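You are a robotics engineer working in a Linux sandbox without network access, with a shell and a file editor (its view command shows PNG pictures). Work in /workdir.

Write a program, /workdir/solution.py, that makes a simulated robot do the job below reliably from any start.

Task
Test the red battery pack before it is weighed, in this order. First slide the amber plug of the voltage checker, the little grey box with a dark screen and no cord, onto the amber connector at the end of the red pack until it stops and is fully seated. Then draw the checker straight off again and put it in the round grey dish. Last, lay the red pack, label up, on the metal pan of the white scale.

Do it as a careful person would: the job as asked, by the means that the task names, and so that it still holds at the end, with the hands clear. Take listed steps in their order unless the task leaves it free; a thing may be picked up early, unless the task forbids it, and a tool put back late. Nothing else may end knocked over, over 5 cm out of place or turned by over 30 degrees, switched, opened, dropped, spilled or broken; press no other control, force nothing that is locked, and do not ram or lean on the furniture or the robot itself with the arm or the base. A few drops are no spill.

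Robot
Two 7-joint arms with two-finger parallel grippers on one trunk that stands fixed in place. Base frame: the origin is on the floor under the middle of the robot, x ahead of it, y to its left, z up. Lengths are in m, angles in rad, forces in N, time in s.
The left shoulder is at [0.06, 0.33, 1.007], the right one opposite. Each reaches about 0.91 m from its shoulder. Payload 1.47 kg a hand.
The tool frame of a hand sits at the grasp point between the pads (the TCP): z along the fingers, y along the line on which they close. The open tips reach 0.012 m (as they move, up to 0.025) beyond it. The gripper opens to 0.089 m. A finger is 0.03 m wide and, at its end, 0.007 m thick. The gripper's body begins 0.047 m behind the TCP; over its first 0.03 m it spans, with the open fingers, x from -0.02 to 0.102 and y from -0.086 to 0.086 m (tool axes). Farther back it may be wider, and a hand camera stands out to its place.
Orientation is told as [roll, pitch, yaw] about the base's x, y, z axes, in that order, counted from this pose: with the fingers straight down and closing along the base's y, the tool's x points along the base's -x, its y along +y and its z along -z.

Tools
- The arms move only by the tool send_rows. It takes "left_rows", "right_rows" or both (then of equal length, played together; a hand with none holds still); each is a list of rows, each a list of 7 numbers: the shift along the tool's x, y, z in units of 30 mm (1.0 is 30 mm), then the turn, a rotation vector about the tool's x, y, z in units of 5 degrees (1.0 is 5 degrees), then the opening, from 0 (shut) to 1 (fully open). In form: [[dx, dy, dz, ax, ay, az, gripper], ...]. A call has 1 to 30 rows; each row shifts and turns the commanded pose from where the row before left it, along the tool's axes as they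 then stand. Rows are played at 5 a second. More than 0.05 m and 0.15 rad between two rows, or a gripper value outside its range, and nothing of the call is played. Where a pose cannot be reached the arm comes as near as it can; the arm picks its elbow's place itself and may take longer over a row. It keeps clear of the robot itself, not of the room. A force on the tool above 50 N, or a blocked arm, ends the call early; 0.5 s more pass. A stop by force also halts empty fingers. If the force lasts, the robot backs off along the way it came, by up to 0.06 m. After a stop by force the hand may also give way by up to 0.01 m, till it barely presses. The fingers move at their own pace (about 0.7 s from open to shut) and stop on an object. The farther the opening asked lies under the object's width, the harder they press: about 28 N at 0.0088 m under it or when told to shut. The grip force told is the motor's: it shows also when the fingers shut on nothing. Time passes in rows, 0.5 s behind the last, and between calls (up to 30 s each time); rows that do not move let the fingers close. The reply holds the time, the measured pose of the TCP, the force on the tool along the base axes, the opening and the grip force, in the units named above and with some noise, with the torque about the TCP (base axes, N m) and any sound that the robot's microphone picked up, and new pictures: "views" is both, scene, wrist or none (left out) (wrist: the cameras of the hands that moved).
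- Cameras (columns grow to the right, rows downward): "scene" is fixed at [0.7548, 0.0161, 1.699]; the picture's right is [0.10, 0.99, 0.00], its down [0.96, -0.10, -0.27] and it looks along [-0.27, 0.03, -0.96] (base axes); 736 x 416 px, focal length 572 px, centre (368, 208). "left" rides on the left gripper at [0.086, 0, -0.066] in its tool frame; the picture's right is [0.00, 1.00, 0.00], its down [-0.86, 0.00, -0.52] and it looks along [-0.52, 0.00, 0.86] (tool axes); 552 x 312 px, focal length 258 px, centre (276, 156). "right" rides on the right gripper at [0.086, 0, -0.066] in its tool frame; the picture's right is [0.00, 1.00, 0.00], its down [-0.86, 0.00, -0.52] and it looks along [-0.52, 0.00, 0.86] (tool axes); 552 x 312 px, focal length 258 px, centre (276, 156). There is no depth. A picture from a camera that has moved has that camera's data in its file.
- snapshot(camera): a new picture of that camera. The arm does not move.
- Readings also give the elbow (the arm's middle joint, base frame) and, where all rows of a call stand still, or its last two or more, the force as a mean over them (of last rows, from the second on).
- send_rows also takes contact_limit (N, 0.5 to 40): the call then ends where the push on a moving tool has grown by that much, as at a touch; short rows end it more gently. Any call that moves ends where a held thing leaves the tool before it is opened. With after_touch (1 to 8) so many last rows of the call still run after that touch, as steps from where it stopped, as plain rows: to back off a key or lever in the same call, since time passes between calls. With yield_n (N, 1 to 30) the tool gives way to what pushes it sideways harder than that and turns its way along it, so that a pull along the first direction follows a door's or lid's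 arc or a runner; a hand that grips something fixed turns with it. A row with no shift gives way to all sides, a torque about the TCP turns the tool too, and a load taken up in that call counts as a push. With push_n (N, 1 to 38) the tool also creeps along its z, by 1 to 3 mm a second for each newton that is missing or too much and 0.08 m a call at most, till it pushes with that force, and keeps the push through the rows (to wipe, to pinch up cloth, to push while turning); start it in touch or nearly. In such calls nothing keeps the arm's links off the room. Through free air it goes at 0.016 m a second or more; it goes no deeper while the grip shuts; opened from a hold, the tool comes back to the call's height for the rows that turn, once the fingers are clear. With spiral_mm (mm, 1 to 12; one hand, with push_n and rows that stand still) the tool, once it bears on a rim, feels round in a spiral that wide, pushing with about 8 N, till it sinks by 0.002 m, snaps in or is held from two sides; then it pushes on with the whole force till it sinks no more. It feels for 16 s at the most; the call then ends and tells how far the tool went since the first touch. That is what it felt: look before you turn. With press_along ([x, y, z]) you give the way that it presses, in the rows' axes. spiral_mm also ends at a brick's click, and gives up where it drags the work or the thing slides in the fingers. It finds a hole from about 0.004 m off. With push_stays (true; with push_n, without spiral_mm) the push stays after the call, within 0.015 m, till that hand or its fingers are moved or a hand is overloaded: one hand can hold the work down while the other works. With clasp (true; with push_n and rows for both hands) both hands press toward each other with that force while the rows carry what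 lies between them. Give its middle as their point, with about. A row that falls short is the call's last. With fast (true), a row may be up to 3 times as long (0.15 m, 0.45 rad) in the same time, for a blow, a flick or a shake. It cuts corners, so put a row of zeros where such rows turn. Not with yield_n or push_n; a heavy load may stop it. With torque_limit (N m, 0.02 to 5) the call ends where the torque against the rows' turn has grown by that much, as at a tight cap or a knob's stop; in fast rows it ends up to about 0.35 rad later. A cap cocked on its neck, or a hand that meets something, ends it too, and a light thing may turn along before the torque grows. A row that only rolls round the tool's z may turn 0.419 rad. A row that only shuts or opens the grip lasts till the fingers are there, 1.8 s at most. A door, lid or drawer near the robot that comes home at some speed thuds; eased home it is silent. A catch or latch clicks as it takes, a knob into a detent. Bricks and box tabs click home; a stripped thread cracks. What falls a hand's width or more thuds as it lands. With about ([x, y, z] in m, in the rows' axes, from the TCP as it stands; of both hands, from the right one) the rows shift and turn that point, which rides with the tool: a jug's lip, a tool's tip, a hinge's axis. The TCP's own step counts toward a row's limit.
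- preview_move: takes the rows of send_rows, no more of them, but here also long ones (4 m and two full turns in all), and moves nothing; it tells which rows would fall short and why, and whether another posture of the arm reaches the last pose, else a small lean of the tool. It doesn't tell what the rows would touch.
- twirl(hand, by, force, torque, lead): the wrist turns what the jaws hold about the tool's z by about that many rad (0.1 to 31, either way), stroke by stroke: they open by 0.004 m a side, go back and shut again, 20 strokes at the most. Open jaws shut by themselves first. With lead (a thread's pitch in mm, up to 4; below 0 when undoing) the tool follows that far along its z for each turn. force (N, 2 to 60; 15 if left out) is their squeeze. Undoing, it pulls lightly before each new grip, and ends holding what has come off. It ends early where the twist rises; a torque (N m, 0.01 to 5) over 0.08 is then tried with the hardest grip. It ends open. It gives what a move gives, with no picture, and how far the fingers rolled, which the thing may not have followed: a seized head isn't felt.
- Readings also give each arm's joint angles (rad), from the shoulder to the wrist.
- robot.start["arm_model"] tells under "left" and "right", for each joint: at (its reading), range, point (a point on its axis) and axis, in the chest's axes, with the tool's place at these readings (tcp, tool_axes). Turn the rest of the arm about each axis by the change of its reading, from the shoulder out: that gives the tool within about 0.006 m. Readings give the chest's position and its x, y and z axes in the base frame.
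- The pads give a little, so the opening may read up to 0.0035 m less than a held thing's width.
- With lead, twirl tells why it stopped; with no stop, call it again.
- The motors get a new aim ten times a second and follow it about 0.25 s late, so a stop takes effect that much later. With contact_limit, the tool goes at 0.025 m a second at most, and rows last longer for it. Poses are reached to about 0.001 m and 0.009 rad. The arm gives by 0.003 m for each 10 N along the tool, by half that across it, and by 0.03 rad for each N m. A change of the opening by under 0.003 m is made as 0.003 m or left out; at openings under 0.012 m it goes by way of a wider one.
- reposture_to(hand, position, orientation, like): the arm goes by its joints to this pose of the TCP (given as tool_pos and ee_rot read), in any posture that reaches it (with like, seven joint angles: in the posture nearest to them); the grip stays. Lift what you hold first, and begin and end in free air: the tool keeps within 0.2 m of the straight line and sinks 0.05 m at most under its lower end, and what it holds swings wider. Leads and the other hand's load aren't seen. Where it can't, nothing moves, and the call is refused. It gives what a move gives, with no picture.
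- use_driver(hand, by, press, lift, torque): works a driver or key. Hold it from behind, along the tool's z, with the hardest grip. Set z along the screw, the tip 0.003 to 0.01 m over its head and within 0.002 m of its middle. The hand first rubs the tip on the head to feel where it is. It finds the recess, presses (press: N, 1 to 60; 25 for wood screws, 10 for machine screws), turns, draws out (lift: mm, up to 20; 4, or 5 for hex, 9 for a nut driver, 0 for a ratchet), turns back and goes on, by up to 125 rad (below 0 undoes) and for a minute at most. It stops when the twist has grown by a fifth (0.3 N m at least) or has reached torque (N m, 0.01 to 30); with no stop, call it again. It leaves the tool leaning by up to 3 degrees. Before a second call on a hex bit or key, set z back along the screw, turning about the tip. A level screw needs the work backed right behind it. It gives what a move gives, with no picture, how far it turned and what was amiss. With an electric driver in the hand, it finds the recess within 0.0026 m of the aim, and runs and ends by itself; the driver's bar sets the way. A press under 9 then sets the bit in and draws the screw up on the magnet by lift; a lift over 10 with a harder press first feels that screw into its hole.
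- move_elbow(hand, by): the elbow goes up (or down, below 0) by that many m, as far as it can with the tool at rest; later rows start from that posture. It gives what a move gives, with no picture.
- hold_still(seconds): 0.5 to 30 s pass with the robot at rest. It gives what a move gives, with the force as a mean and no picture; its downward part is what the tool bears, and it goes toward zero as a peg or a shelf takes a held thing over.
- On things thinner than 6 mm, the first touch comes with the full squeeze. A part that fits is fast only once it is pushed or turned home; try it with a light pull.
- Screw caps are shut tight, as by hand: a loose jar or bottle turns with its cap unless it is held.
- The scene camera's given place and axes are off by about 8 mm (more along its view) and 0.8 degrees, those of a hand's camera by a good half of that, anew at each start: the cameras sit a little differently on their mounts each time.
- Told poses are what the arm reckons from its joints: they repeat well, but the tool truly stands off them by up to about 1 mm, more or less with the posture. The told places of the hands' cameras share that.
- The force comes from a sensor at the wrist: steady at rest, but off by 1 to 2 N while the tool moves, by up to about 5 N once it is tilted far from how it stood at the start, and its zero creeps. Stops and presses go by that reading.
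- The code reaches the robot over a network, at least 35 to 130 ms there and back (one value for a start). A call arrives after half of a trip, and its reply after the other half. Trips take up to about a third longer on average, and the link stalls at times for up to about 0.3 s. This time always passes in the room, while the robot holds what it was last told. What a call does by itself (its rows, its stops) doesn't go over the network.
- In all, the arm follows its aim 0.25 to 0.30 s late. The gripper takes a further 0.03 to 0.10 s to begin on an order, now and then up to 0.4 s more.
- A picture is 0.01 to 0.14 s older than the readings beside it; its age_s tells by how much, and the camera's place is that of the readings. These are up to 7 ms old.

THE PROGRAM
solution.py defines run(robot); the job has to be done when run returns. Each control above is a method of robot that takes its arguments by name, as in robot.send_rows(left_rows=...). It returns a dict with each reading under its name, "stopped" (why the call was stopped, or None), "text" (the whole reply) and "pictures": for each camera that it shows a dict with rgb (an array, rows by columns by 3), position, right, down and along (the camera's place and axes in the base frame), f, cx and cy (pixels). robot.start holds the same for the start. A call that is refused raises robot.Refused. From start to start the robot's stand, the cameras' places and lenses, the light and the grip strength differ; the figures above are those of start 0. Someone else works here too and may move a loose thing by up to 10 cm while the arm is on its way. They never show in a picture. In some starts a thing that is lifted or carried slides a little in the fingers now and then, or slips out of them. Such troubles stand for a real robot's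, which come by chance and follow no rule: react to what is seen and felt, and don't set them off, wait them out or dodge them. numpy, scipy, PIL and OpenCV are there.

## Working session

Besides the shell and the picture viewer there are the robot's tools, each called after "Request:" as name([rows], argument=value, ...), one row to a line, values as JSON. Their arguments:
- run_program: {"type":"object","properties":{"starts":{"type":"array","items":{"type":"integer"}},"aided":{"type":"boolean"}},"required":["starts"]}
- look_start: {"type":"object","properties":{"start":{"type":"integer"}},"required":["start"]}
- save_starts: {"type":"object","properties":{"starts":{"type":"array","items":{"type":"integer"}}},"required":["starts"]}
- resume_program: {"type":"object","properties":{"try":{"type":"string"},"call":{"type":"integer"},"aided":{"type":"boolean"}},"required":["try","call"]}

Start 0 reads:
t: 0.0
left_tool_pos: [0.3946, 0.242, 1.0911]
left_ee_rot: [0.004, 0.0, -0.003]
left_contact_force: [0.0, 0.0, 0.0]
left_ft_torque: [0.0, 0.0, 0.0]
left_gripper_width: 0.0889
left_gripper_force: 0.1
left_joint angles: [1.508, -0.792, -0.801, 2.073, -0.543, 1.67, -2.321]
left_elbow: [0.086, 0.5149, 1.239]
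right_tool_pos: [0.4431, -0.1336, 1.0493]
right_ee_rot: [0.0, 0.0, 0.0]
right_contact_force: [0.0, 0.0, 0.0]
right_ft_torque: [0.0, 0.0, 0.0]
right_gripper_width: 0.0889
right_gripper_force: 0.1
right_joint angles: [0.97, -0.187, -0.452, 1.984, -0.084, 1.326, -2.597]
right_elbow: [0.074, -0.3499, 1.3042]
chest position: [-0.0, -0.0001, 1.0071]
chest axes: [[1.0, 0.0, 0.0], [0.0, 1.0, 0.0], [0.0, 0.0, 1.0]]
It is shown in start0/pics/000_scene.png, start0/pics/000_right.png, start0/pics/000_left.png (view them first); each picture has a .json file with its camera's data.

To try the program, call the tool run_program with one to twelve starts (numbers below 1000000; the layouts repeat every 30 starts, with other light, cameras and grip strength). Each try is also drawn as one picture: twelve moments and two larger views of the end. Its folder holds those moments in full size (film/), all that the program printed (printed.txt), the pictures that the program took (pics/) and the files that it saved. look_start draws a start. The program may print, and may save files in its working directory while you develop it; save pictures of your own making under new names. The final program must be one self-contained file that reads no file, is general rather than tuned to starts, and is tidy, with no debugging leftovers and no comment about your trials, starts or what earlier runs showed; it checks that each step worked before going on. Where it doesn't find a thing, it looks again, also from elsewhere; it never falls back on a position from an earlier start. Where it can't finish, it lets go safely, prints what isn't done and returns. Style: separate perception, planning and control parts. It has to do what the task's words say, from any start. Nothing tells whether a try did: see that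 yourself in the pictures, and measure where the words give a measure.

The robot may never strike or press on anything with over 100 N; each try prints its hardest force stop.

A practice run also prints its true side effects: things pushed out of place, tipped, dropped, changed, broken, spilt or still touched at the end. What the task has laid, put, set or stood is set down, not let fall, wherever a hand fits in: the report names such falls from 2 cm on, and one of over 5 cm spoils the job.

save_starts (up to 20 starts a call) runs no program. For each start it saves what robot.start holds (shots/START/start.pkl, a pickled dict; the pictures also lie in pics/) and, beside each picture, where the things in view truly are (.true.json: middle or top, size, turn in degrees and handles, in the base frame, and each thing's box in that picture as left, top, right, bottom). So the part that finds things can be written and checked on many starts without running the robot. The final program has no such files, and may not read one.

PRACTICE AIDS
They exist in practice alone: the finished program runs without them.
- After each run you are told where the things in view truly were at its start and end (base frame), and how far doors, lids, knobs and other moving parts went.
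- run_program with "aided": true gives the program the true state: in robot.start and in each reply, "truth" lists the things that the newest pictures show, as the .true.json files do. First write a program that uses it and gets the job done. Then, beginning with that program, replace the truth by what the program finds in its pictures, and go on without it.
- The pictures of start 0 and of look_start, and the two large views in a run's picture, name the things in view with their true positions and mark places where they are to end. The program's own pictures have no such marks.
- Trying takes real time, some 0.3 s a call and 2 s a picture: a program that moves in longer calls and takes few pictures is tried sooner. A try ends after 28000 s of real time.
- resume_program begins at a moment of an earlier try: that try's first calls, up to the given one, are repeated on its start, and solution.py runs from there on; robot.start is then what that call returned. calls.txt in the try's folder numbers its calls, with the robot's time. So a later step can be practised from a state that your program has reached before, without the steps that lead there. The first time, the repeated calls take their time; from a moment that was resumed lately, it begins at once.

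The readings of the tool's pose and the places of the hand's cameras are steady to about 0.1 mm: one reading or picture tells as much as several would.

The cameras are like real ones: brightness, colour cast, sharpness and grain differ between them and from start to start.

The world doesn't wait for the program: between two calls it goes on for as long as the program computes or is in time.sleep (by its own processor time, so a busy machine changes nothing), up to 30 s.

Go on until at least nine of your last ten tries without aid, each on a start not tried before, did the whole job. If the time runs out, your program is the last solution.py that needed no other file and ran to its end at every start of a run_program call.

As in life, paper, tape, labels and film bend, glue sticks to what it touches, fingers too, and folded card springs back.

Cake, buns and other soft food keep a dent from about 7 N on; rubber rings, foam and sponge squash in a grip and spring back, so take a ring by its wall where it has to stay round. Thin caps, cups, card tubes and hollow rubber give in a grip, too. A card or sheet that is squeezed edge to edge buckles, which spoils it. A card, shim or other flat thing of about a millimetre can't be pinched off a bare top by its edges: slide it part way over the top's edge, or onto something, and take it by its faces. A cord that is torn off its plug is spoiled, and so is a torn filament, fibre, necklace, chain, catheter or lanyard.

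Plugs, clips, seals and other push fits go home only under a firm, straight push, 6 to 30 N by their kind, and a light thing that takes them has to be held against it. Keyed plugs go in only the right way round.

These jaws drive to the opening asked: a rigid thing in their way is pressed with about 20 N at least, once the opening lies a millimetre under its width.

```bash
cd /workdir; ls -laR . | head -50; cat start0/pics/*.json; nproc; free -g; python3 -V; pip list 2>/dev/null
```

```text
.:
total 16
drwxr-xr-x  4 agent agent 4096 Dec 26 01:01 .
drwxr-xr-x 22 root  root  4096 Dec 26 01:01 ..
drwxr-xr-x  2 agent agent 4096 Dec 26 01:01 pics
drwxr-xr-x  3 agent agent 4096 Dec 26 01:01 start0

./pics:
total 8
drwxr-xr-x 2 agent agent 4096 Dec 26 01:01 .
drwxr-xr-x 4 agent agent 4096 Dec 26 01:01 ..

./start0:
total 12
drwxr-xr-x 3 agent agent 4096 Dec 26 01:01 .
drwxr-xr-x 4 agent agent 4096 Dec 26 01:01 ..
drwxr-xr-x 2 agent agent 4096 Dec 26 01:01 pics

./start0/pics:
total 908
drwxr-xr-x 2 agent agent   4096 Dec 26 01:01 .
drwxr-xr-x 3 agent agent   4096 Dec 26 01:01 ..
-rw-r--r-- 1 agent agent    195 Jan  1  1970 000_left.json
-rw-r--r-- 1 agent agent 272617 Jan  1  1970 000_left.png
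-rw-r--r-- 1 agent agent    194 Jan  1  1970 000_right.json
-rw-r--r-- 1 agent agent 250034 Jan  1  1970 000_right.png
-rw-r--r-- 1 agent agent    196 Jan  1  1970 000_scene.json
-rw-r--r-- 1 agent agent 379719 Jan  1  1970 000_scene.png
{"position": [0.3083, 0.2424, 1.1587], "right": [0.0025, 1.0, 0.0032], "down": [0.8559, -0.0039, 0.5172], "along": [0.5173, 0.0014, -0.8559], "f": 257.7, "cx": 276.0, "cy": 156.0, "age_s": 0.112}{"position": [0.3554, -0.1336, 1.1152], "right": [-0.0, 1.0, 0.0004], "down": [0.8559, -0.0002, 0.5171], "along": [0.5171, 0.0004, -0.8559], "f": 257.7, "cx": 276.0, "cy": 156.0, "age_s": 0.116}{"position": [0.7548, 0.0161, 1.699], "right": [0.1045, 0.9945, 0.0], "down": [0.9562, -0.1005, -0.2749], "along": [-0.2734, 0.0287, -0.9615], "f": 571.5, "cx": 368.0, "cy": 208.0, "age_s": 0.103}2
               total        used        free      shared  buff/cache   available
Mem:               3           0           3           0           0           3
Swap:              0           0           0
Python 3.13.15
```

View /workdir/start0/pics/000_scene.png

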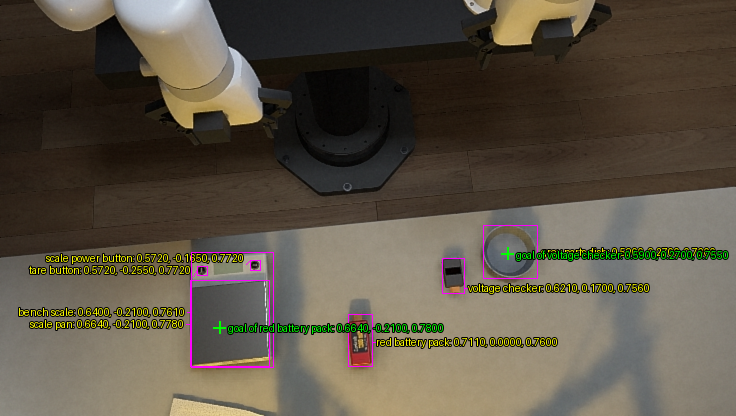

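View /workdir/start0/pics/000_right.png

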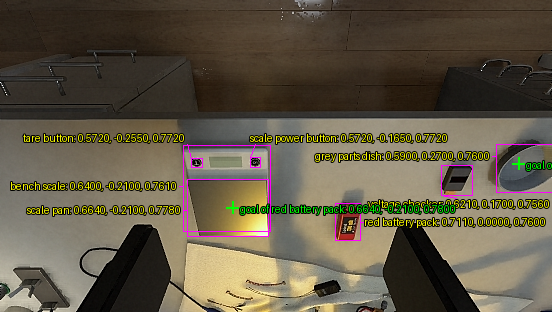

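View /workdir/start0/pics/000_left.png

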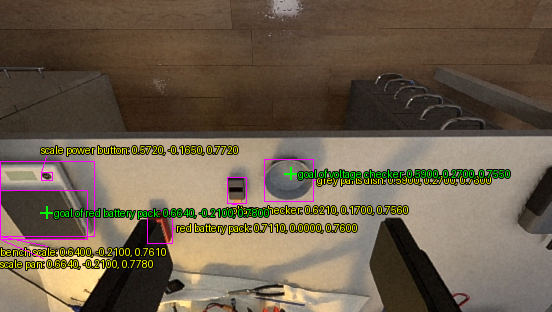

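Request:
save_starts(starts=[0,1,2,3,4,5,6,7,8,9,10,11,12,13,14,15,16,17,18,19])

```text
shots/0: start.pkl, pics/000_scene.true.json, pics/000_right.true.json, pics/000_left.true.json
shots/1: start.pkl, pics/000_scene.true.json, pics/000_right.true.json, pics/000_left.true.json
shots/2: start.pkl, pics/000_scene.true.json, pics/000_right.true.json, pics/000_left.true.json
shots/3: start.pkl, pics/000_scene.true.json, pics/000_right.true.json, pics/000_left.true.json
shots/4: start.pkl, pics/000_scene.true.json, pics/000_right.true.json, pics/000_left.true.json
shots/5: start.pkl, pics/000_scene.true.json, pics/000_right.true.json, pics/000_left.true.json
shots/6: start.pkl, pics/000_scene.true.json, pics/000_right.true.json, pics/000_left.true.json
shots/7: start.pkl, pics/000_scene.true.json, pics/000_right.true.json, pics/000_left.true.json
shots/8: start.pkl, pics/000_scene.true.json, pics/000_right.true.json, pics/000_left.true.json
shots/9: start.pkl, pics/000_scene.true.json, pics/000_right.true.json, pics/000_left.true.json
shots/10: start.pkl, pics/000_scene.true.json, pics/000_right.true.json, pics/000_left.true.json
shots/11: start.pkl, pics/000_scene.true.json, pics/000_right.true.json, pics/000_left.true.json
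shots/12: start.pkl, pics/000_scene.true.json, pics/000_right.true.json, pics/000_left.true.json
shots/13: start.pkl, pics/000_scene.true.json, pics/000_right.true.json, pics/000_left.true.json
shots/14: start.pkl, pics/000_scene.true.json, pics/000_right.true.json, pics/000_left.true.json
shots/15: start.pkl, pics/000_scene.true.json, pics/000_right.true.json, pics/000_left.true.json
shots/16: start.pkl, pics/000_scene.true.json, pics/000_right.true.json, pics/000_left.true.json
shots/17: start.pkl, pics/000_scene.true.json, pics/000_right.true.json, pics/000_left.true.json
shots/18: start.pkl, pics/000_scene.true.json, pics/000_right.true.json, pics/000_left.true.json
shots/19: start.pkl, pics/000_scene.true.json, pics/000_right.true.json, pics/000_left.true.json
```

```bash
cd /workdir; python3 -c "
import numpy, scipy, cv2, PIL; print(numpy.__version__, scipy.__version__, cv2.__version__, PIL.__version__)"; python3 -c "import matplotlib" ; python3 -c "import sklearn"; python3 -c "import torch"; python3 -c "import numba"; which gcc g++; ls -R shots | head -30
```

```text
2.3.5 1.16.1 4.12.0 12.3.0
shots:
0
1
10
11
12
13
14
15
16
17
18
19
2
3
4
5
6
7
8
9

shots/0:
pics
start.pkl

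shots/0/pics:
000_left.json
000_left.png
000_left.true.jsonTraceback (most recent call last):
  File "<string>", line 1, in <module>
    import matplotlib
ModuleNotFoundError: No module named 'matplotlib'
Traceback (most recent call last):
  File "<string>", line 1, in <module>
    import sklearn
ModuleNotFoundError: No module named 'sklearn'
Traceback (most recent call last):
  File "<string>", line 1, in <module>
    import torch
ModuleNotFoundError: No module named 'torch'
Traceback (most recent call last):
  File "<string>", line 1, in <module>
    import numba
ModuleNotFoundError: No module named 'numba'
which: no gcc in (/usr/local/sbin:/usr/local/bin:/usr/sbin:/usr/bin:/sbin:/bin)
which: no g++ in (/usr/local/sbin:/usr/local/bin:/usr/sbin:/usr/bin:/sbin:/bin)
```

```bash
cd /workdir; cat shots/0/pics/000_scene.true.json; echo; python3 -c "
import pickle
s=pickle.load(open('shots/0/start.pkl','rb'))
for k,v in s.items():
    if k=='pictures':
        for c,p in v.items(): print(c,{a:(b if a!='rgb' else b.shape) for a,b in p.items()})
    else: print(k,repr(v))
"
```

```text
{"time_s": 0.0, "things": [{"name": "red battery pack", "centre": [0.711, 0.0, 0.76], "size": [0.034, 0.021, 0.083], "yaw": -90.0, "tilt": 90, "foot_top_z": [0.75, 0.771], "box": [348, 314, 372, 366]}, {"name": "voltage checker", "centre": [0.621, 0.17, 0.756], "size": [0.032, 0.013, 0.058], "yaw": -90.0, "tilt": 90, "foot_top_z": [0.75, 0.763], "box": [442, 258, 464, 293]}, {"name": "grey parts dish", "centre": [0.59, 0.27, 0.76], "size": [0.092, 0.088, 0.02], "yaw": -90.0, "tilt": 0, "foot_top_z": [0.75, 0.77], "box": [483, 225, 537, 278]}, {"name": "scale pan", "top": [0.664, -0.21, 0.78], "size": [0.12, 0.12], "yaw": -90.0}, {"name": "scale power button", "centre": [0.572, -0.165, 0.772],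 "handles": [[0.572, -0.165, 0.774]], "moves": "slides", "axis": [0.0, 0.0, -1.0], "now": -0.0, "shut_open": [0.0, 0.002], "box": [250, 260, 260, 270]}, {"name": "tare button", "centre": [0.572, -0.255, 0.772], "handles": [[0.572, -0.255, 0.774]], "moves": "slides", "axis": [0.0, 0.0, -1.0], "now": -0.0, "shut_open": [0.0, 0.002], "box": [197, 266, 207, 275]}, {"name": "bench scale", "centre": [0.64, -0.21, 0.761], "size": [0.13, 0.18, 0.022], "yaw": -90.0, "tilt": 0, "foot_top_z": [0.75, 0.772], "box": [191, 252, 273, 367]}, {"name": "scale pan", "centre": [0.664, -0.21, 0.778], "moves": "slides", "axis": [0.0, 0.0, -1.0], "now": 0.0001, "shut_open": [-0.001, 0.004], "box": [190, 280, 269, 366]}]}
stopped None
text 't: 0.0\nleft_tool_pos: [0.3946, 0.242, 1.0911]\nleft_ee_rot: [0.004, 0.0, -0.003]\nleft_contact_force: [0.0, 0.0, 0.0]\nleft_ft_torque: [0.0, 0.0, 0.0]\nleft_gripper_width: 0.0889\nleft_gripper_force: 0.1\nleft_joint angles: [1.508, -0.792, -0.801, 2.073, -0.543, 1.67, -2.321]\nleft_elbow: [0.086, 0.5149, 1.239]\nright_tool_pos: [0.4431, -0.1336, 1.0493]\nright_ee_rot: [0.0, 0.0, 0.0]\nright_contact_force: [0.0, 0.0, 0.0]\nright_ft_torque: [0.0, 0.0, 0.0]\nright_gripper_width: 0.0889\nright_gripper_force: 0.1\nright_joint angles: [0.97, -0.187, -0.452, 1.984, -0.084, 1.326, -2.597]\nright_elbow: [0.074, -0.3499, 1.3042]\nchest position: [-0.0, -0.0001, 1.0071]\nchest axes: [[1.0, 0.0, 0.0], [0.0, 1.0, 0.0], [0.0, 0.0, 1.0]]'
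t 0.0
left_tool_pos [0.3946, 0.242, 1.0911]
left_ee_rot [0.004, 0.0, -0.003]
left_contact_force [0.0, 0.0, 0.0]
left_ft_torque [0.0, 0.0, 0.0]
left_gripper_width 0.0889
left_gripper_force 0.1
left_joint angles [1.508, -0.792, -0.801, 2.073, -0.543, 1.67, -2.321]
left_elbow [0.086, 0.5149, 1.239]
right_tool_pos [0.4431, -0.1336, 1.0493]
right_ee_rot [0.0, 0.0, 0.0]
right_contact_force [0.0, 0.0, 0.0]
right_ft_torque [0.0, 0.0, 0.0]
right_gripper_width 0.0889
right_gripper_force 0.1
right_joint angles [0.97, -0.187, -0.452, 1.984, -0.084, 1.326, -2.597]
right_elbow [0.074, -0.3499, 1.3042]
chest position [-0.0, -0.0001, 1.0071]
chest axes [[1.0, 0.0, 0.0], [0.0, 1.0, 0.0], [0.0, 0.0, 1.0]]
scene {'position': array([0.7548, 0.0161, 1.699 ]), 'right': array([0.1045, 0.9945, 0.    ]), 'down': array([ 0.9562, -0.1005, -0.2749]), 'along': array([-0.2734,  0.0287, -0.9615]), 'f': 571.5, 'cx': 368.0, 'cy': 208.0, 'age_s': 0.103, 'rgb': (416, 736, 3)}
right {'position': array([ 0.3554, -0.1336,  1.1152]), 'right': array([-0.e+00,  1.e+00,  4.e-04]), 'down': array([ 8.559e-01, -2.000e-04,  5.171e-01]), 'along': array([ 5.171e-01,  4.000e-04, -8.559e-01]), 'f': 257.7, 'cx': 276.0, 'cy': 156.0, 'age_s': 0.116, 'rgb': (312, 552, 3)}
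left {'position': array([0.3083, 0.2424, 1.1587]), 'right': array([0.0025, 1.    , 0.0032]), 'down': array([ 0.8559, -0.0039,  0.5172]), 'along': array([ 0.5173,  0.0014, -0.8559]), 'f': 257.7, 'cx': 276.0, 'cy': 156.0, 'age_s': 0.112, 'rgb': (312, 552, 3)}
arm_model {'left': {'at': [1.50727, -0.7929, -0.80041, 2.07258, -0.54192, 1.67011, -2.32181], 'range': [[-3.05433, 3.05433], [-2.02458, 2.05949], [-3.05433, 3.05433], [-0.05236, 3.15905], [-3.05433, 3.05433], [-1.65806, 3.10669], [-3.05433, 3.05433]], 'point': [[0.06, 0.33, 0.0], [0.06, 0.33, 0.0], [0.0467, 0.5383, 0.2056], [0.086, 0.5151, 0.2317], [0.3426, 0.297, 0.3312], [0.3426, 0.297, 0.3312], [0.3943, 0.2416, 0.2341]], 'axis': [[0.0, 0.0, -1.0], [0.998, 0.0635, 0.0], [0.0453, -0.7109, -0.7018], [0.663, 0.5469, -0.5112], [-0.6769, 0.7296, -0.0973], [0.7329, 0.6803, 0.0025], [-0.0006, -0.003, 1.0]], 'slides': [False, False, False, False, False, False, False], 'tcp': [0.3944, 0.242, 0.0843], 'tool_axes': [[-1.0, 0.0028, -0.0006], [0.0028, 1.0, 0.003], [0.0006, 0.003, -1.0]]}, 'right': {'at': [0.97023, -0.1871, -0.45274, 1.98357, -0.08395, 1.3268, -2.59618], 'range': [[-3.05433, 3.05433], [-2.02458, 2.05949], [-3.05433, 3.05433], [-0.05236, 3.15905], [-3.05433, 3.05433], [-1.65806, 3.10669], [-3.05433, 3.05433]], 'point': [[0.06, -0.33, 0.0], [0.06, -0.33, 0.0], [0.0292, -0.3749, 0.2879], [0.0744, -0.3496, 0.2967], [0.3779, -0.1733, 0.2891], [0.3779, -0.1733, 0.2891], [0.443, -0.1339, 0.1921]], 'axis': [[0.0, 0.0, 1.0], [-0.8251, 0.565, 0.0], [-0.1051, -0.1534, 0.9826], [-0.4992, 0.8627, 0.0813], [0.83, 0.503, -0.241], [-0.5183, 0.8552, 0.0], [0.0005, 0.0003, -1.0]], 'slides': [False, False, False, False, False, False, False], 'tcp': [0.4431, -0.1338, 0.0423], 'tool_axes': [[-1.0, 0.0005, -0.0005], [0.0005, 1.0, 0.0003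], [0.0005, 0.0003, -1.0]]}}
```

Request:
save_starts(starts=[20,21,22,23,24,25,26,27,28,29,30,31,32,33,34,35,36,37,38,39])

```text
shots/20: start.pkl, pics/000_scene.true.json, pics/000_right.true.json, pics/000_left.true.json
shots/21: start.pkl, pics/000_scene.true.json, pics/000_right.true.json, pics/000_left.true.json
shots/22: start.pkl, pics/000_scene.true.json, pics/000_right.true.json, pics/000_left.true.json
shots/23: start.pkl, pics/000_scene.true.json, pics/000_right.true.json, pics/000_left.true.json
shots/24: start.pkl, pics/000_scene.true.json, pics/000_right.true.json, pics/000_left.true.json
shots/25: start.pkl, pics/000_scene.true.json, pics/000_right.true.json, pics/000_left.true.json
shots/26: start.pkl, pics/000_scene.true.json, pics/000_right.true.json, pics/000_left.true.json
shots/27: start.pkl, pics/000_scene.true.json, pics/000_right.true.json, pics/000_left.true.json
shots/28: start.pkl, pics/000_scene.true.json, pics/000_right.true.json, pics/000_left.true.json
shots/29: start.pkl, pics/000_scene.true.json, pics/000_right.true.json, pics/000_left.true.json
shots/30: start.pkl, pics/000_scene.true.json, pics/000_right.true.json, pics/000_left.true.json
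shots/31: start.pkl, pics/000_scene.true.json, pics/000_right.true.json, pics/000_left.true.json
shots/32: start.pkl, pics/000_scene.true.json, pics/000_right.true.json, pics/000_left.true.json
shots/33: start.pkl, pics/000_scene.true.json, pics/000_right.true.json, pics/000_left.true.json
shots/34: start.pkl, pics/000_scene.true.json, pics/000_right.true.json, pics/000_left.true.json
shots/35: start.pkl, pics/000_scene.true.json, pics/000_right.true.json, pics/000_left.true.json
shots/36: start.pkl, pics/000_scene.true.json, pics/000_right.true.json, pics/000_left.true.json
shots/37: start.pkl, pics/000_scene.true.json, pics/000_right.true.json, pics/000_left.true.json
shots/38: start.pkl, pics/000_scene.true.json, pics/000_right.true.json, pics/000_left.true.json
shots/39: start.pkl, pics/000_scene.true.json, pics/000_right.true.json, pics/000_left.true.json
```

```bash
cd /workdir; mkdir -p dev v; cat > dev/summ.py <<'E'
import json,pickle,numpy as np,cv2
for s in range(40):
    d=pickle.load(open(f'shots/{s}/start.pkl','rb'))
    th={}
    for c in ['scene','left','right']:
        for t in json.load(open(f'shots/{s}/pics/000_{c}.true.json'))['things']:
            th.setdefault(t['name']+('T' if 'top' in t else ''),t)
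    p=d['pictures']['scene']
    print(s,'L',d['left_tool_pos'],'R',d['right_tool_pos'],'cam',p['position'],p['f'],d['pictures']['left']['f'], d['chest position'])
    for k,t in th.items():
        if 'size' in t: print('    ',k,t.get('centre',t.get('top')),t['size'],t['yaw'],t.get('foot_top_z'))
for g in range(5):
    ims=[pickle.load(open(f'shots/{s}/start.pkl','rb'))['pictures']['scene']['rgb'][:,:,::-1].copy() for s in range(g*6,g*6+6)]
    for i,im in enumerate(ims): cv2.putText(im,str(g*6+i),(5,25),0,0.8,(0,255,255),2)
    cv2.imwrite(f'v/sc{g}.png',np.vstack([np.hstack(ims[i:i+2]) for i in (0,2,4)]))
E
python3 dev/summ.py
```

```text
0 L [0.3946, 0.242, 1.0911] R [0.4431, -0.1336, 1.0493] cam [0.7548 0.0161 1.699 ] 571.5 257.7 [-0.0, -0.0001, 1.0071]
     red battery pack [0.711, 0.0, 0.76] [0.034, 0.021, 0.083] -90.0 [0.75, 0.771]
     voltage checker [0.621, 0.17, 0.756] [0.032, 0.013, 0.058] -90.0 [0.75, 0.763]
     grey parts dish [0.59, 0.27, 0.76] [0.092, 0.088, 0.02] -90.0 [0.75, 0.77]
     scale panT [0.664, -0.21, 0.78] [0.12, 0.12] -90.0 None
     bench scale [0.64, -0.21, 0.761] [0.13, 0.18, 0.022] -90.0 [0.75, 0.772]
1 L [0.4224, 0.1891, 1.0276] R [0.4182, -0.1966, 1.0875] cam [ 0.6074 -0.0801  1.7392] 493.5 257.7 [-0.0001, -0.0, 1.0069]
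     red battery pack [0.711, -0.1, 0.76] [0.034, 0.021, 0.083] -90.0 [0.75, 0.771]
     voltage checker [0.621, 0.07, 0.756] [0.032, 0.013, 0.058] -90.0 [0.75, 0.763]
     grey parts dish [0.59, 0.17, 0.76] [0.092, 0.088, 0.02] -90.0 [0.75, 0.77]
     scale panT [0.664, -0.31, 0.78] [0.12, 0.12] -90.0 None
     bench scale [0.64, -0.31, 0.761] [0.13, 0.18, 0.022] -90.0 [0.75, 0.772]
2 L [0.4351, 0.1581, 1.0331] R [0.4286, -0.1743, 1.0435] cam [0.7343 0.0888 1.7111] 571.5 257.7 [-0.0, 0.0, 1.007]
     red battery pack [0.711, -0.05, 0.76] [0.034, 0.021, 0.083] -90.0 [0.75, 0.771]
     voltage checker [0.621, 0.12, 0.756] [0.032, 0.013, 0.058] -90.0 [0.75, 0.763]
     grey parts dish [0.59, 0.22, 0.76] [0.092, 0.088, 0.02] -90.0 [0.75, 0.77]
     scale panT [0.664, -0.26, 0.78] [0.12, 0.12] -90.0 None
     bench scale [0.64, -0.26, 0.761] [0.13, 0.18, 0.022] -90.0 [0.75, 0.772]
3 L [0.4578, 0.1975, 1.0679] R [0.4255, -0.1828, 1.0223] cam [0.6918 0.139  1.7198] 571.5 257.7 [-0.0002, 0.0001, 1.0069]
     red battery pack [0.711, 0.0, 0.76] [0.034, 0.021, 0.083] -90.0 [0.75, 0.771]
     voltage checker [0.621, 0.17, 0.756] [0.032, 0.013, 0.058] -90.0 [0.75, 0.763]
     grey parts dish [0.59, 0.27, 0.76] [0.092, 0.088, 0.02] -90.0 [0.75, 0.77]
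     scale panT [0.664, -0.21, 0.78] [0.12, 0.12] -90.0 None
     bench scale [0.64, -0.21, 0.761] [0.13, 0.18, 0.022] -90.0 [0.75, 0.772]
4 L [0.3793, 0.0978, 1.0867] R [0.4812, -0.2718, 1.0031] cam [ 0.5972 -0.0479  1.7394] 485.3 257.7 [0.0, -0.0001, 1.0071]
     red battery pack [0.711, -0.1, 0.76] [0.034, 0.021, 0.083] -90.0 [0.75, 0.771]
     voltage checker [0.621, 0.07, 0.756] [0.032, 0.013, 0.058] -90.0 [0.75, 0.763]
     grey parts dish [0.59, 0.17, 0.76] [0.092, 0.088, 0.02] -90.0 [0.75, 0.77]
     scale panT [0.664, -0.31, 0.78] [0.12, 0.12] -90.0 None
     bench scale [0.64, -0.31, 0.761] [0.13, 0.18, 0.022] -90.0 [0.75, 0.772]
5 L [0.4172, 0.2002, 1.0296] R [0.4344, -0.1597, 1.0142] cam [ 0.573  -0.1875  1.7251] 431.7 257.7 [-0.0001, 0.0, 1.0069]
     red battery pack [0.711, -0.05, 0.76] [0.034, 0.021, 0.083] -90.0 [0.75, 0.771]
     voltage checker [0.621, 0.12, 0.756] [0.032, 0.013, 0.058] -90.0 [0.75, 0.763]
     grey parts dish [0.59, 0.22, 0.76] [0.092, 0.088, 0.02] -90.0 [0.75, 0.77]
     scale panT [0.664, -0.26, 0.78] [0.12, 0.12] -90.0 None
     bench scale [0.64, -0.26, 0.761] [0.13, 0.18, 0.022] -90.0 [0.75, 0.772]
6 L [0.4713, 0.2349, 1.0051] R [0.4334, -0.1626, 1.0558] cam [ 0.5445 -0.1651  1.7193] 435.7 257.7 [-0.0001, -0.0, 1.0071]
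     red battery pack [0.711, 0.0, 0.76] [0.034, 0.021, 0.083] -90.0 [0.75, 0.771]
     voltage checker [0.621, 0.17, 0.756] [0.032, 0.013, 0.058] -90.0 [0.75, 0.763]
     grey parts dish [0.59, 0.27, 0.76] [0.092, 0.088, 0.02] -90.0 [0.75, 0.77]
     scale panT [0.664, -0.21, 0.78] [0.12, 0.12] -90.0 None
     bench scale [0.64, -0.21, 0.761] [0.13, 0.18, 0.022] -90.0 [0.75, 0.772]
7 L [0.4326, 0.165, 1.0526] R [0.4667, -0.2869, 1.0196] cam [ 0.7534 -0.0395  1.7138] 571.5 257.7 [0.0001, 0.0001, 1.007]
     red battery pack [0.711, -0.1, 0.76] [0.034, 0.021, 0.083] -90.0 [0.75, 0.771]
     voltage checker [0.621, 0.07, 0.756] [0.032, 0.013, 0.058] -90.0 [0.75, 0.763]
     grey parts dish [0.59, 0.17, 0.76] [0.092, 0.088, 0.02] -90.0 [0.75, 0.77]
     scale panT [0.664, -0.31, 0.78] [0.12, 0.12] -90.0 None
     bench scale [0.64, -0.31, 0.761] [0.13, 0.18, 0.022] -90.0 [0.75, 0.772]
8 L [0.4723, 0.2494, 1.018] R [0.4385, -0.1483, 1.0414] cam [0.4745 0.0337 1.7362] 571.5 257.7 [-0.0001, 0.0001, 1.0069]
     red battery pack [0.711, -0.05, 0.76] [0.034, 0.021, 0.083] -90.0 [0.75, 0.771]
     voltage checker [0.621, 0.12, 0.756] [0.032, 0.013, 0.058] -90.0 [0.75, 0.763]
     grey parts dish [0.59, 0.22, 0.76] [0.092, 0.088, 0.02] -90.0 [0.75, 0.77]
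     scale panT [0.664, -0.26, 0.78] [0.12, 0.12] -90.0 None
     bench scale [0.64, -0.26, 0.761] [0.13, 0.18, 0.022] -90.0 [0.75, 0.772]
9 L [0.4398, 0.1436, 1.0067] R [0.4488, -0.2456, 1.0146] cam [ 0.6165 -0.3471  1.6921] 420.8 257.7 [-0.0, 0.0001, 1.007]
     red battery pack [0.711, -0.1, 0.76] [0.034, 0.021, 0.083] -90.0 [0.75, 0.771]
     voltage checker [0.621, 0.07, 0.756] [0.032, 0.013, 0.058] -90.0 [0.75, 0.763]
     grey parts dish [0.59, 0.17, 0.76] [0.092, 0.088, 0.02] -90.0 [0.75, 0.77]
     scale panT [0.664, -0.31, 0.78] [0.12, 0.12] -90.0 None
     bench scale [0.64, -0.31, 0.761] [0.13, 0.18, 0.022] -90.0 [0.75, 0.772]
10 L [0.3714, 0.1243, 1.0726] R [0.4134, -0.2074, 1.0297] cam [ 0.7083 -0.2715  1.687 ] 424.5 257.7 [0.0, 0.0001, 1.0071]
     red battery pack [0.711, -0.05, 0.76] [0.034, 0.021, 0.083] -90.0 [0.75, 0.771]
     voltage checker [0.621, 0.12, 0.756] [0.032, 0.013, 0.058] -90.0 [0.75, 0.763]
     grey parts dish [0.59, 0.22, 0.76] [0.092, 0.088, 0.02] -90.0 [0.75, 0.77]
     scale panT [0.664, -0.26, 0.78] [0.12, 0.12] -90.0 None
     bench scale [0.64, -0.26, 0.761] [0.13, 0.18, 0.022] -90.0 [0.75, 0.772]
11 L [0.4872, 0.2195, 0.9873] R [0.3989, -0.2348, 1.091] cam [ 0.6255 -0.0273  1.7377] 571.5 257.7 [0.0002, -0.0001, 1.0069]
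     red battery pack [0.711, -0.1, 0.76] [0.034, 0.021, 0.083] -90.0 [0.75, 0.771]
     voltage checker [0.621, 0.07, 0.756] [0.032, 0.013, 0.058] -90.0 [0.75, 0.763]
     grey parts dish [0.59, 0.17, 0.76] [0.092, 0.088, 0.02] -90.0 [0.75, 0.77]
     scale panT [0.664, -0.31, 0.78] [0.12, 0.12] -90.0 None
     bench scale [0.64, -0.31, 0.761] [0.13, 0.18, 0.022] -90.0 [0.75, 0.772]
12 L [0.4273, 0.1776, 1.0695] R [0.4434, -0.2166, 0.9919] cam [ 0.6022 -0.349   1.6731] 416.1 257.7 [-0.0, -0.0001, 1.0072]
     red battery pack [0.711, -0.05, 0.76] [0.034, 0.021, 0.083] -90.0 [0.75, 0.771]
     voltage checker [0.621, 0.12, 0.756] [0.032, 0.013, 0.058] -90.0 [0.75, 0.763]
     grey parts dish [0.59, 0.22, 0.76] [0.092, 0.088, 0.02] -90.0 [0.75, 0.77]
     scale panT [0.664, -0.26, 0.78] [0.12, 0.12] -90.0 None
     bench scale [0.64, -0.26, 0.761] [0.13, 0.18, 0.022] -90.0 [0.75, 0.772]
13 L [0.4386, 0.1481, 1.0325] R [0.3988, -0.2335, 1.0904] cam [ 0.7234 -0.2599  1.7007] 391.5 257.7 [-0.0001, -0.0001, 1.0072]
     red battery pack [0.711, -0.1, 0.76] [0.034, 0.021, 0.083] -90.0 [0.75, 0.771]
     voltage checker [0.621, 0.07, 0.756] [0.032, 0.013, 0.058] -90.0 [0.75, 0.763]
     grey parts dish [0.59, 0.17, 0.76] [0.092, 0.088, 0.02] -90.0 [0.75, 0.77]
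     scale panT [0.664, -0.31, 0.78] [0.12, 0.12] -90.0 None
     bench scale [0.64, -0.31, 0.761] [0.13, 0.18, 0.022] -90.0 [0.75, 0.772]
14 L [0.4226, 0.1888, 1.0399] R [0.4313, -0.1693, 1.0148] cam [ 0.6505 -0.108   1.7309] 423.7 257.7 [0.0001, 0.0001, 1.007]
     red battery pack [0.711, -0.05, 0.76] [0.034, 0.021, 0.083] -90.0 [0.75, 0.771]
     voltage checker [0.621, 0.12, 0.756] [0.032, 0.013, 0.058] -90.0 [0.75, 0.763]
     grey parts dish [0.59, 0.22, 0.76] [0.092, 0.088, 0.02] -90.0 [0.75, 0.77]
     scale panT [0.664, -0.26, 0.78] [0.12, 0.12] -90.0 None
     bench scale [0.64, -0.26, 0.761] [0.13, 0.18, 0.022] -90.0 [0.75, 0.772]
15 L [0.4343, 0.161, 1.0091] R [0.4597, -0.2637, 0.9886] cam [ 0.7218 -0.1339  1.7204] 488.1 257.7 [0.0, 0.0, 1.0069]
     red battery pack [0.711, -0.1, 0.76] [0.034, 0.021, 0.083] -90.0 [0.75, 0.771]
     voltage checker [0.621, 0.07, 0.756] [0.032, 0.013, 0.058] -90.0 [0.75, 0.763]
     grey parts dish [0.59, 0.17, 0.76] [0.092, 0.088, 0.02] -90.0 [0.75, 0.77]
     scale panT [0.664, -0.31, 0.78] [0.12, 0.12] -90.0 None
     bench scale [0.64, -0.31, 0.761] [0.13, 0.18, 0.022] -90.0 [0.75, 0.772]
16 L [0.4261, 0.1804, 1.0239] R [0.4335, -0.1642, 1.0272] cam [ 0.4606 -0.0744  1.7357] 571.5 257.7 [0.0001, 0.0002, 1.007]
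     red battery pack [0.711, -0.05, 0.76] [0.034, 0.021, 0.083] -90.0 [0.75, 0.771]
     voltage checker [0.621, 0.12, 0.756] [0.032, 0.013, 0.058] -90.0 [0.75, 0.763]
     grey parts dish [0.59, 0.22, 0.76] [0.092, 0.088, 0.02] -90.0 [0.75, 0.77]
     scale panT [0.664, -0.26, 0.78] [0.12, 0.12] -90.0 None
     bench scale [0.64, -0.26, 0.761] [0.13, 0.18, 0.022] -90.0 [0.75, 0.772]
17 L [0.3547, 0.166, 1.0912] R [0.4437, -0.1325, 1.0276] cam [0.7669 0.1868 1.6814] 561.2 257.7 [0.0001, -0.0001, 1.0072]
     red battery pack [0.711, -0.05, 0.76] [0.034, 0.021, 0.083] -90.0 [0.75, 0.771]
     voltage checker [0.621, 0.12, 0.756] [0.032, 0.013, 0.058] -90.0 [0.75, 0.763]
     grey parts dish [0.59, 0.22, 0.76] [0.092, 0.088, 0.02] -90.0 [0.75, 0.77]
     scale panT [0.664, -0.26, 0.78] [0.12, 0.12] -90.0 None
     bench scale [0.64, -0.26, 0.761] [0.13, 0.18, 0.022] -90.0 [0.75, 0.772]
18 L [0.4254, 0.1824, 1.0115] R [0.3679, -0.1336, 1.0912] cam [0.7706 0.131  1.6939] 556.0 257.7 [0.0, 0.0001, 1.0072]
     red battery pack [0.711, -0.05, 0.76] [0.034, 0.021, 0.083] -90.0 [0.75, 0.771]
     voltage checker [0.621, 0.12, 0.756] [0.032, 0.013, 0.058] -90.0 [0.75, 0.763]
     grey parts dish [0.59, 0.22, 0.76] [0.092, 0.088, 0.02] -90.0 [0.75, 0.77]
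     scale panT [0.664, -0.26, 0.78] [0.12, 0.12] -90.0 None
     bench scale [0.64, -0.26, 0.761] [0.13, 0.18, 0.022] -90.0 [0.75, 0.772]
19 L [0.4496, 0.2238, 1.0498] R [0.519, -0.2532, 0.9966] cam [0.4026 0.0658 1.7233] 433.4 257.7 [0.0, -0.0001, 1.007]
     red battery pack [0.711, -0.05, 0.76] [0.034, 0.021, 0.083] -90.0 [0.75, 0.771]
     voltage checker [0.621, 0.12, 0.756] [0.032, 0.013, 0.058] -90.0 [0.75, 0.763]
     grey parts dish [0.59, 0.22, 0.76] [0.092, 0.088, 0.02] -90.0 [0.75, 0.77]
     scale panT [0.664, -0.26, 0.78] [0.12, 0.12] -90.0 None
     bench scale [0.64, -0.26, 0.761] [0.13, 0.18, 0.022] -90.0 [0.75, 0.772]
20 L [0.3588, 0.1575, 1.0909] R [0.4431, -0.1351, 0.9983] cam [0.7769 0.1235 1.6935] 571.5 257.7 [-0.0, 0.0, 1.007]
     red battery pack [0.711, -0.05, 0.76] [0.034, 0.021, 0.083] -90.0 [0.75, 0.771]
     voltage checker [0.621, 0.12, 0.756] [0.032, 0.013, 0.058] -90.0 [0.75, 0.763]
     grey parts dish [0.59, 0.22, 0.76] [0.092, 0.088, 0.02] -90.0 [0.75, 0.77]
     scale panT [0.664, -0.26, 0.78] [0.12, 0.12] -90.0 None
     bench scale [0.64, -0.26, 0.761] [0.13, 0.18, 0.022] -90.0 [0.75, 0.772]
21 L [0.428, 0.1751, 1.0203] R [0.4168, -0.2016, 1.0797] cam [ 0.6183 -0.201   1.7195] 449.2 257.7 [-0.0001, 0.0001, 1.0071]
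     red battery pack [0.711, -0.05, 0.76] [0.034, 0.021, 0.083] -90.0 [0.75, 0.771]
     voltage checker [0.621, 0.12, 0.756] [0.032, 0.013, 0.058] -90.0 [0.75, 0.763]
     grey parts dish [0.59, 0.22, 0.76] [0.092, 0.088, 0.02] -90.0 [0.75, 0.77]
     scale panT [0.664, -0.26, 0.78] [0.12, 0.12] -90.0 None
     bench scale [0.64, -0.26, 0.761] [0.13, 0.18, 0.022] -90.0 [0.75, 0.772]
22 L [0.4304, 0.1689, 1.0432] R [0.4339, -0.1612, 0.9991] cam [ 0.7086 -0.1077  1.7212] 516.6 257.7 [-0.0, 0.0, 1.0071]
     red battery pack [0.711, -0.05, 0.76] [0.034, 0.021, 0.083] -90.0 [0.75, 0.771]
     voltage checker [0.621, 0.12, 0.756] [0.032, 0.013, 0.058] -90.0 [0.75, 0.763]
     grey parts dish [0.59, 0.22, 0.76] [0.092, 0.088, 0.02] -90.0 [0.75, 0.77]
     scale panT [0.664, -0.26, 0.78] [0.12, 0.12] -90.0 None
     bench scale [0.64, -0.26, 0.761] [0.13, 0.18, 0.022] -90.0 [0.75, 0.772]
23 L [0.4123, 0.2103, 1.0788] R [0.424, -0.1857, 1.0479] cam [ 0.6191 -0.1007  1.735 ] 416.1 257.7 [-0.0002, -0.0001, 1.007]
     red battery pack [0.711, -0.05, 0.76] [0.034, 0.021, 0.083] -90.0 [0.75, 0.771]
     voltage checker [0.621, 0.12, 0.756] [0.032, 0.013, 0.058] -90.0 [0.75, 0.763]
     grey parts dish [0.59, 0.22, 0.76] [0.092, 0.088, 0.02] -90.0 [0.75, 0.77]
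     scale panT [0.664, -0.26, 0.78] [0.12, 0.12] -90.0 None
     bench scale [0.64, -0.26, 0.761] [0.13, 0.18, 0.022] -90.0 [0.75, 0.772]
24 L [0.4854, 0.2507, 1.0018] R [0.4288, -0.1741, 1.0788] cam [0.8562 0.0627 1.6749] 571.5 257.7 [-0.0003, -0.0001, 1.0072]
     red battery pack [0.711, -0.05, 0.76] [0.034, 0.021, 0.083] -90.0 [0.75, 0.771]
     voltage checker [0.621, 0.12, 0.756] [0.032, 0.013, 0.058] -90.0 [0.75, 0.763]
     grey parts dish [0.59, 0.22, 0.76] [0.092, 0.088, 0.02] -90.0 [0.75, 0.77]
     scale panT [0.664, -0.26, 0.78] [0.12, 0.12] -90.0 None
     bench scale [0.64, -0.26, 0.761] [0.13, 0.18, 0.022] -90.0 [0.75, 0.772]
25 L [0.4301, 0.1694, 1.0351] R [0.41, -0.2163, 1.0836] cam [ 0.5114 -0.1257  1.7348] 460.0 257.7 [0.0001, 0.0, 1.0069]
     red battery pack [0.711, -0.05, 0.76] [0.034, 0.021, 0.083] -90.0 [0.75, 0.771]
     voltage checker [0.621, 0.12, 0.756] [0.032, 0.013, 0.058] -90.0 [0.75, 0.763]
     grey parts dish [0.59, 0.22, 0.76] [0.092, 0.088, 0.02] -90.0 [0.75, 0.77]
     scale panT [0.664, -0.26, 0.78] [0.12, 0.12] -90.0 None
     bench scale [0.64, -0.26, 0.761] [0.13, 0.18, 0.022] -90.0 [0.75, 0.772]
26 L [0.4049, 0.2225, 1.0605] R [0.3661, -0.1385, 1.0908] cam [ 0.4965 -0.1651  1.7282] 452.1 257.7 [0.0, -0.0001, 1.007]
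     red battery pack [0.711, -0.05, 0.76] [0.034, 0.021, 0.083] -90.0 [0.75, 0.771]
     voltage checker [0.621, 0.12, 0.756] [0.032, 0.013, 0.058] -90.0 [0.75, 0.763]
     grey parts dish [0.59, 0.22, 0.76] [0.092, 0.088, 0.02] -90.0 [0.75, 0.77]
     scale panT [0.664, -0.26, 0.78] [0.12, 0.12] -90.0 None
     bench scale [0.64, -0.26, 0.761] [0.13, 0.18, 0.022] -90.0 [0.75, 0.772]
27 L [0.4132, 0.2083, 1.034] R [0.4309, -0.1682, 1.064] cam [ 0.7038 -0.2284  1.7004] 393.5 257.7 [-0.0001, 0.0001, 1.0069]
     red battery pack [0.711, -0.05, 0.76] [0.034, 0.021, 0.083] -90.0 [0.75, 0.771]
     voltage checker [0.621, 0.12, 0.756] [0.032, 0.013, 0.058] -90.0 [0.75, 0.763]
     grey parts dish [0.59, 0.22, 0.76] [0.092, 0.088, 0.02] -90.0 [0.75, 0.77]
     scale panT [0.664, -0.26, 0.78] [0.12, 0.12] -90.0 None
     bench scale [0.64, -0.26, 0.761] [0.13, 0.18, 0.022] -90.0 [0.75, 0.772]
28 L [0.4281, 0.1762, 1.0328] R [0.3688, -0.1314, 1.0818] cam [0.6881 0.0381 1.7265] 571.5 257.7 [-0.0001, -0.0, 1.007]
     red battery pack [0.711, -0.05, 0.76] [0.034, 0.021, 0.083] -90.0 [0.75, 0.771]
     voltage checker [0.621, 0.12, 0.756] [0.032, 0.013, 0.058] -90.0 [0.75, 0.763]
     grey parts dish [0.59, 0.22, 0.76] [0.092, 0.088, 0.02] -90.0 [0.75, 0.77]
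     scale panT [0.664, -0.26, 0.78] [0.12, 0.12] -90.0 None
     bench scale [0.64, -0.26, 0.761] [0.13, 0.18, 0.022] -90.0 [0.75, 0.772]
29 L [0.4147, 0.2055, 1.0675] R [0.462, -0.2443, 1.0098] cam [ 0.8523 -0.0456  1.6817] 571.5 257.7 [0.0002, -0.0001, 1.0071]
     red battery pack [0.711, -0.05, 0.76] [0.034, 0.021, 0.083] -90.0 [0.75, 0.771]
     voltage checker [0.621, 0.12, 0.756] [0.032, 0.013, 0.058] -90.0 [0.75, 0.763]
     grey parts dish [0.59, 0.22, 0.76] [0.092, 0.088, 0.02] -90.0 [0.75, 0.77]
     scale panT [0.664, -0.26, 0.78] [0.12, 0.12] -90.0 None
     bench scale [0.64, -0.26, 0.761] [0.13, 0.18, 0.022] -90.0 [0.75, 0.772]
30 L [0.4074, 0.2194, 1.0687] R [0.4352, -0.1578, 0.9978] cam [ 0.5239 -0.1749  1.7166] 441.6 257.7 [-0.0, 0.0001, 1.007]
     red battery pack [0.711, 0.0, 0.76] [0.034, 0.021, 0.083] -90.0 [0.75, 0.771]
     voltage checker [0.621, 0.17, 0.756] [0.032, 0.013, 0.058] -90.0 [0.75, 0.763]
     grey parts dish [0.59, 0.27, 0.76] [0.092, 0.088, 0.02] -90.0 [0.75, 0.77]
     scale panT [0.664, -0.21, 0.78] [0.12, 0.12] -90.0 None
     bench scale [0.64, -0.21, 0.761] [0.13, 0.18, 0.022] -90.0 [0.75, 0.772]
31 L [0.4918, 0.2094, 1.0001] R [0.362, -0.1486, 1.0854] cam [ 0.6477 -0.1399  1.7328] 421.4 257.7 [-0.0001, -0.0, 1.007]
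     red battery pack [0.711, -0.1, 0.76] [0.034, 0.021, 0.083] -90.0 [0.75, 0.771]
     voltage checker [0.621, 0.07, 0.756] [0.032, 0.013, 0.058] -90.0 [0.75, 0.763]
     grey parts dish [0.59, 0.17, 0.76] [0.092, 0.088, 0.02] -90.0 [0.75, 0.77]
     scale panT [0.664, -0.31, 0.78] [0.12, 0.12] -90.0 None
32 L [0.4187, 0.1961, 1.037] R [0.4348, -0.1582, 0.9894] cam [ 0.8317 -0.0891  1.6874] 553.7 257.7 [0.0001, -0.0, 1.007]
     red battery pack [0.711, -0.05, 0.76] [0.034, 0.021, 0.083] -90.0 [0.75, 0.771]
     voltage checker [0.621, 0.12, 0.756] [0.032, 0.013, 0.058] -90.0 [0.75, 0.763]
     grey parts dish [0.59, 0.22, 0.76] [0.092, 0.088, 0.02] -90.0 [0.75, 0.77]
     scale panT [0.664, -0.26, 0.78] [0.12, 0.12] -90.0 None
     bench scale [0.64, -0.26, 0.761] [0.13, 0.18, 0.022] -90.0 [0.75, 0.772]
33 L [0.3958, 0.2404, 1.0455] R [0.4503, -0.1069, 1.0189] cam [0.7181 0.0251 1.7231] 571.5 257.7 [-0.0001, 0.0, 1.0071]
     red battery pack [0.711, 0.0, 0.76] [0.034, 0.021, 0.083] -90.0 [0.75, 0.771]
     voltage checker [0.621, 0.17, 0.756] [0.032, 0.013, 0.058] -90.0 [0.75, 0.763]
     grey parts dish [0.59, 0.27, 0.76] [0.092, 0.088, 0.02] -90.0 [0.75, 0.77]
     scale panT [0.664, -0.21, 0.78] [0.12, 0.12] -90.0 None
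     bench scale [0.64, -0.21, 0.761] [0.13, 0.18, 0.022] -90.0 [0.75, 0.772]
34 L [0.4438, 0.132, 1.034] R [0.4205, -0.2667, 1.0302] cam [ 0.7293 -0.2835  1.6896] 388.2 257.7 [0.0003, 0.0001, 1.0071]
     red battery pack [0.711, -0.1, 0.76] [0.034, 0.021, 0.083] -90.0 [0.75, 0.771]
     voltage checker [0.621, 0.07, 0.756] [0.032, 0.013, 0.058] -90.0 [0.75, 0.763]
     grey parts dish [0.59, 0.17, 0.76] [0.092, 0.088, 0.02] -90.0 [0.75, 0.77]
     scale panT [0.664, -0.31, 0.78] [0.12, 0.12] -90.0 None
     bench scale [0.64, -0.31, 0.761] [0.13, 0.18, 0.022] -90.0 [0.75, 0.772]
35 L [0.544, 0.2226, 0.9977] R [0.4166, -0.2012, 1.0461] cam [0.9878 0.0476 2.0021] 571.5 257.7 [0.0, -0.0001, 1.0069]
     red battery pack [0.711, -0.05, 0.76] [0.034, 0.021, 0.083] -90.0 [0.75, 0.771]
     voltage checker [0.621, 0.12, 0.756] [0.032, 0.013, 0.058] -90.0 [0.75, 0.763]
     grey parts dish [0.59, 0.22, 0.76] [0.092, 0.088, 0.02] -90.0 [0.75, 0.77]
     scale panT [0.664, -0.26, 0.78] [0.12, 0.12] -90.0 None
     bench scale [0.64, -0.26, 0.761] [0.13, 0.18, 0.022] -90.0 [0.75, 0.772]
     red propeller nut [0.936, 0.17, 0.947] [0.013, 0.011, 0.018] -90.0 [0.938, 0.956]
36 L [0.4433, 0.2328, 1.0366] R [0.4615, -0.1797, 0.9905] cam [ 0.6455 -0.1621  1.7138] 410.1 257.7 [0.0001, 0.0001, 1.0069]
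     red battery pack [0.711, 0.0, 0.76] [0.034, 0.021, 0.083] -90.0 [0.75, 0.771]
     voltage checker [0.621, 0.17, 0.756] [0.032, 0.013, 0.058] -90.0 [0.75, 0.763]
     grey parts dish [0.59, 0.27, 0.76] [0.092, 0.088, 0.02] -90.0 [0.75, 0.77]
     scale panT [0.664, -0.21, 0.78] [0.12, 0.12] -90.0 None
     bench scale [0.64, -0.21, 0.761] [0.13, 0.18, 0.022] -90.0 [0.75, 0.772]
37 L [0.4471, 0.1193, 1.0236] R [0.5834, -0.3253, 1.0015] cam [ 0.4552 -0.1432  1.7335] 473.4 257.7 [0.0, -0.0001, 1.007]
     red battery pack [0.711, -0.1, 0.76] [0.034, 0.021, 0.083] -90.0 [0.75, 0.771]
     voltage checker [0.621, 0.07, 0.756] [0.032, 0.013, 0.058] -90.0 [0.75, 0.763]
     grey parts dish [0.59, 0.17, 0.76] [0.092, 0.088, 0.02] -90.0 [0.75, 0.77]
     scale panT [0.664, -0.31, 0.78] [0.12, 0.12] -90.0 None
     bench scale [0.64, -0.31, 0.761] [0.13, 0.18, 0.022] -90.0 [0.75, 0.772]
     red propeller nut [0.936, -0.22, 0.947] [0.013, 0.011, 0.018] -90.0 [0.939, 0.956]
     five-wire signal lead [0.907, -0.256, 0.757] [0.091, 0.023, 0.005] -90.0 [0.755, 0.76]
     four-wire signal lead [0.957, -0.319, 0.758] [0.063, 0.038, 0.006] -90.0 [0.755, 0.761]
38 L [0.4354, 0.1576, 1.0303] R [0.4261, -0.1803, 1.0746] cam [ 0.8839 -0.1373  2.0361] 571.5 257.7 [0.0, -0.0001, 1.0071]
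     red battery pack [0.711, -0.05, 0.76] [0.034, 0.021, 0.083] -90.0 [0.75, 0.771]
     voltage checker [0.621, 0.12, 0.756] [0.032, 0.013, 0.058] -90.0 [0.75, 0.763]
     grey parts dish [0.59, 0.22, 0.76] [0.092, 0.088, 0.02] -90.0 [0.75, 0.77]
     scale panT [0.664, -0.26, 0.78] [0.12, 0.12] -90.0 None
     bench scale [0.64, -0.26, 0.761] [0.13, 0.18, 0.022] -90.0 [0.75, 0.772]
39 L [0.4284, 0.1739, 1.0118] R [0.4872, -0.2723, 1.0123] cam [ 0.8718 -0.0474  1.673 ] 571.5 257.7 [0.0001, 0.0001, 1.007]
     red battery pack [0.711, -0.1, 0.76] [0.034, 0.021, 0.083] -90.0 [0.75, 0.771]
     voltage checker [0.621, 0.07, 0.756] [0.032, 0.013, 0.058] -90.0 [0.75, 0.763]
     grey parts dish [0.59, 0.17, 0.76] [0.092, 0.088, 0.02] -90.0 [0.75, 0.77]
     scale panT [0.664, -0.31, 0.78] [0.12, 0.12] -90.0 None
     bench scale [0.64, -0.31, 0.761] [0.13, 0.18, 0.022] -90.0 [0.75, 0.772]
```

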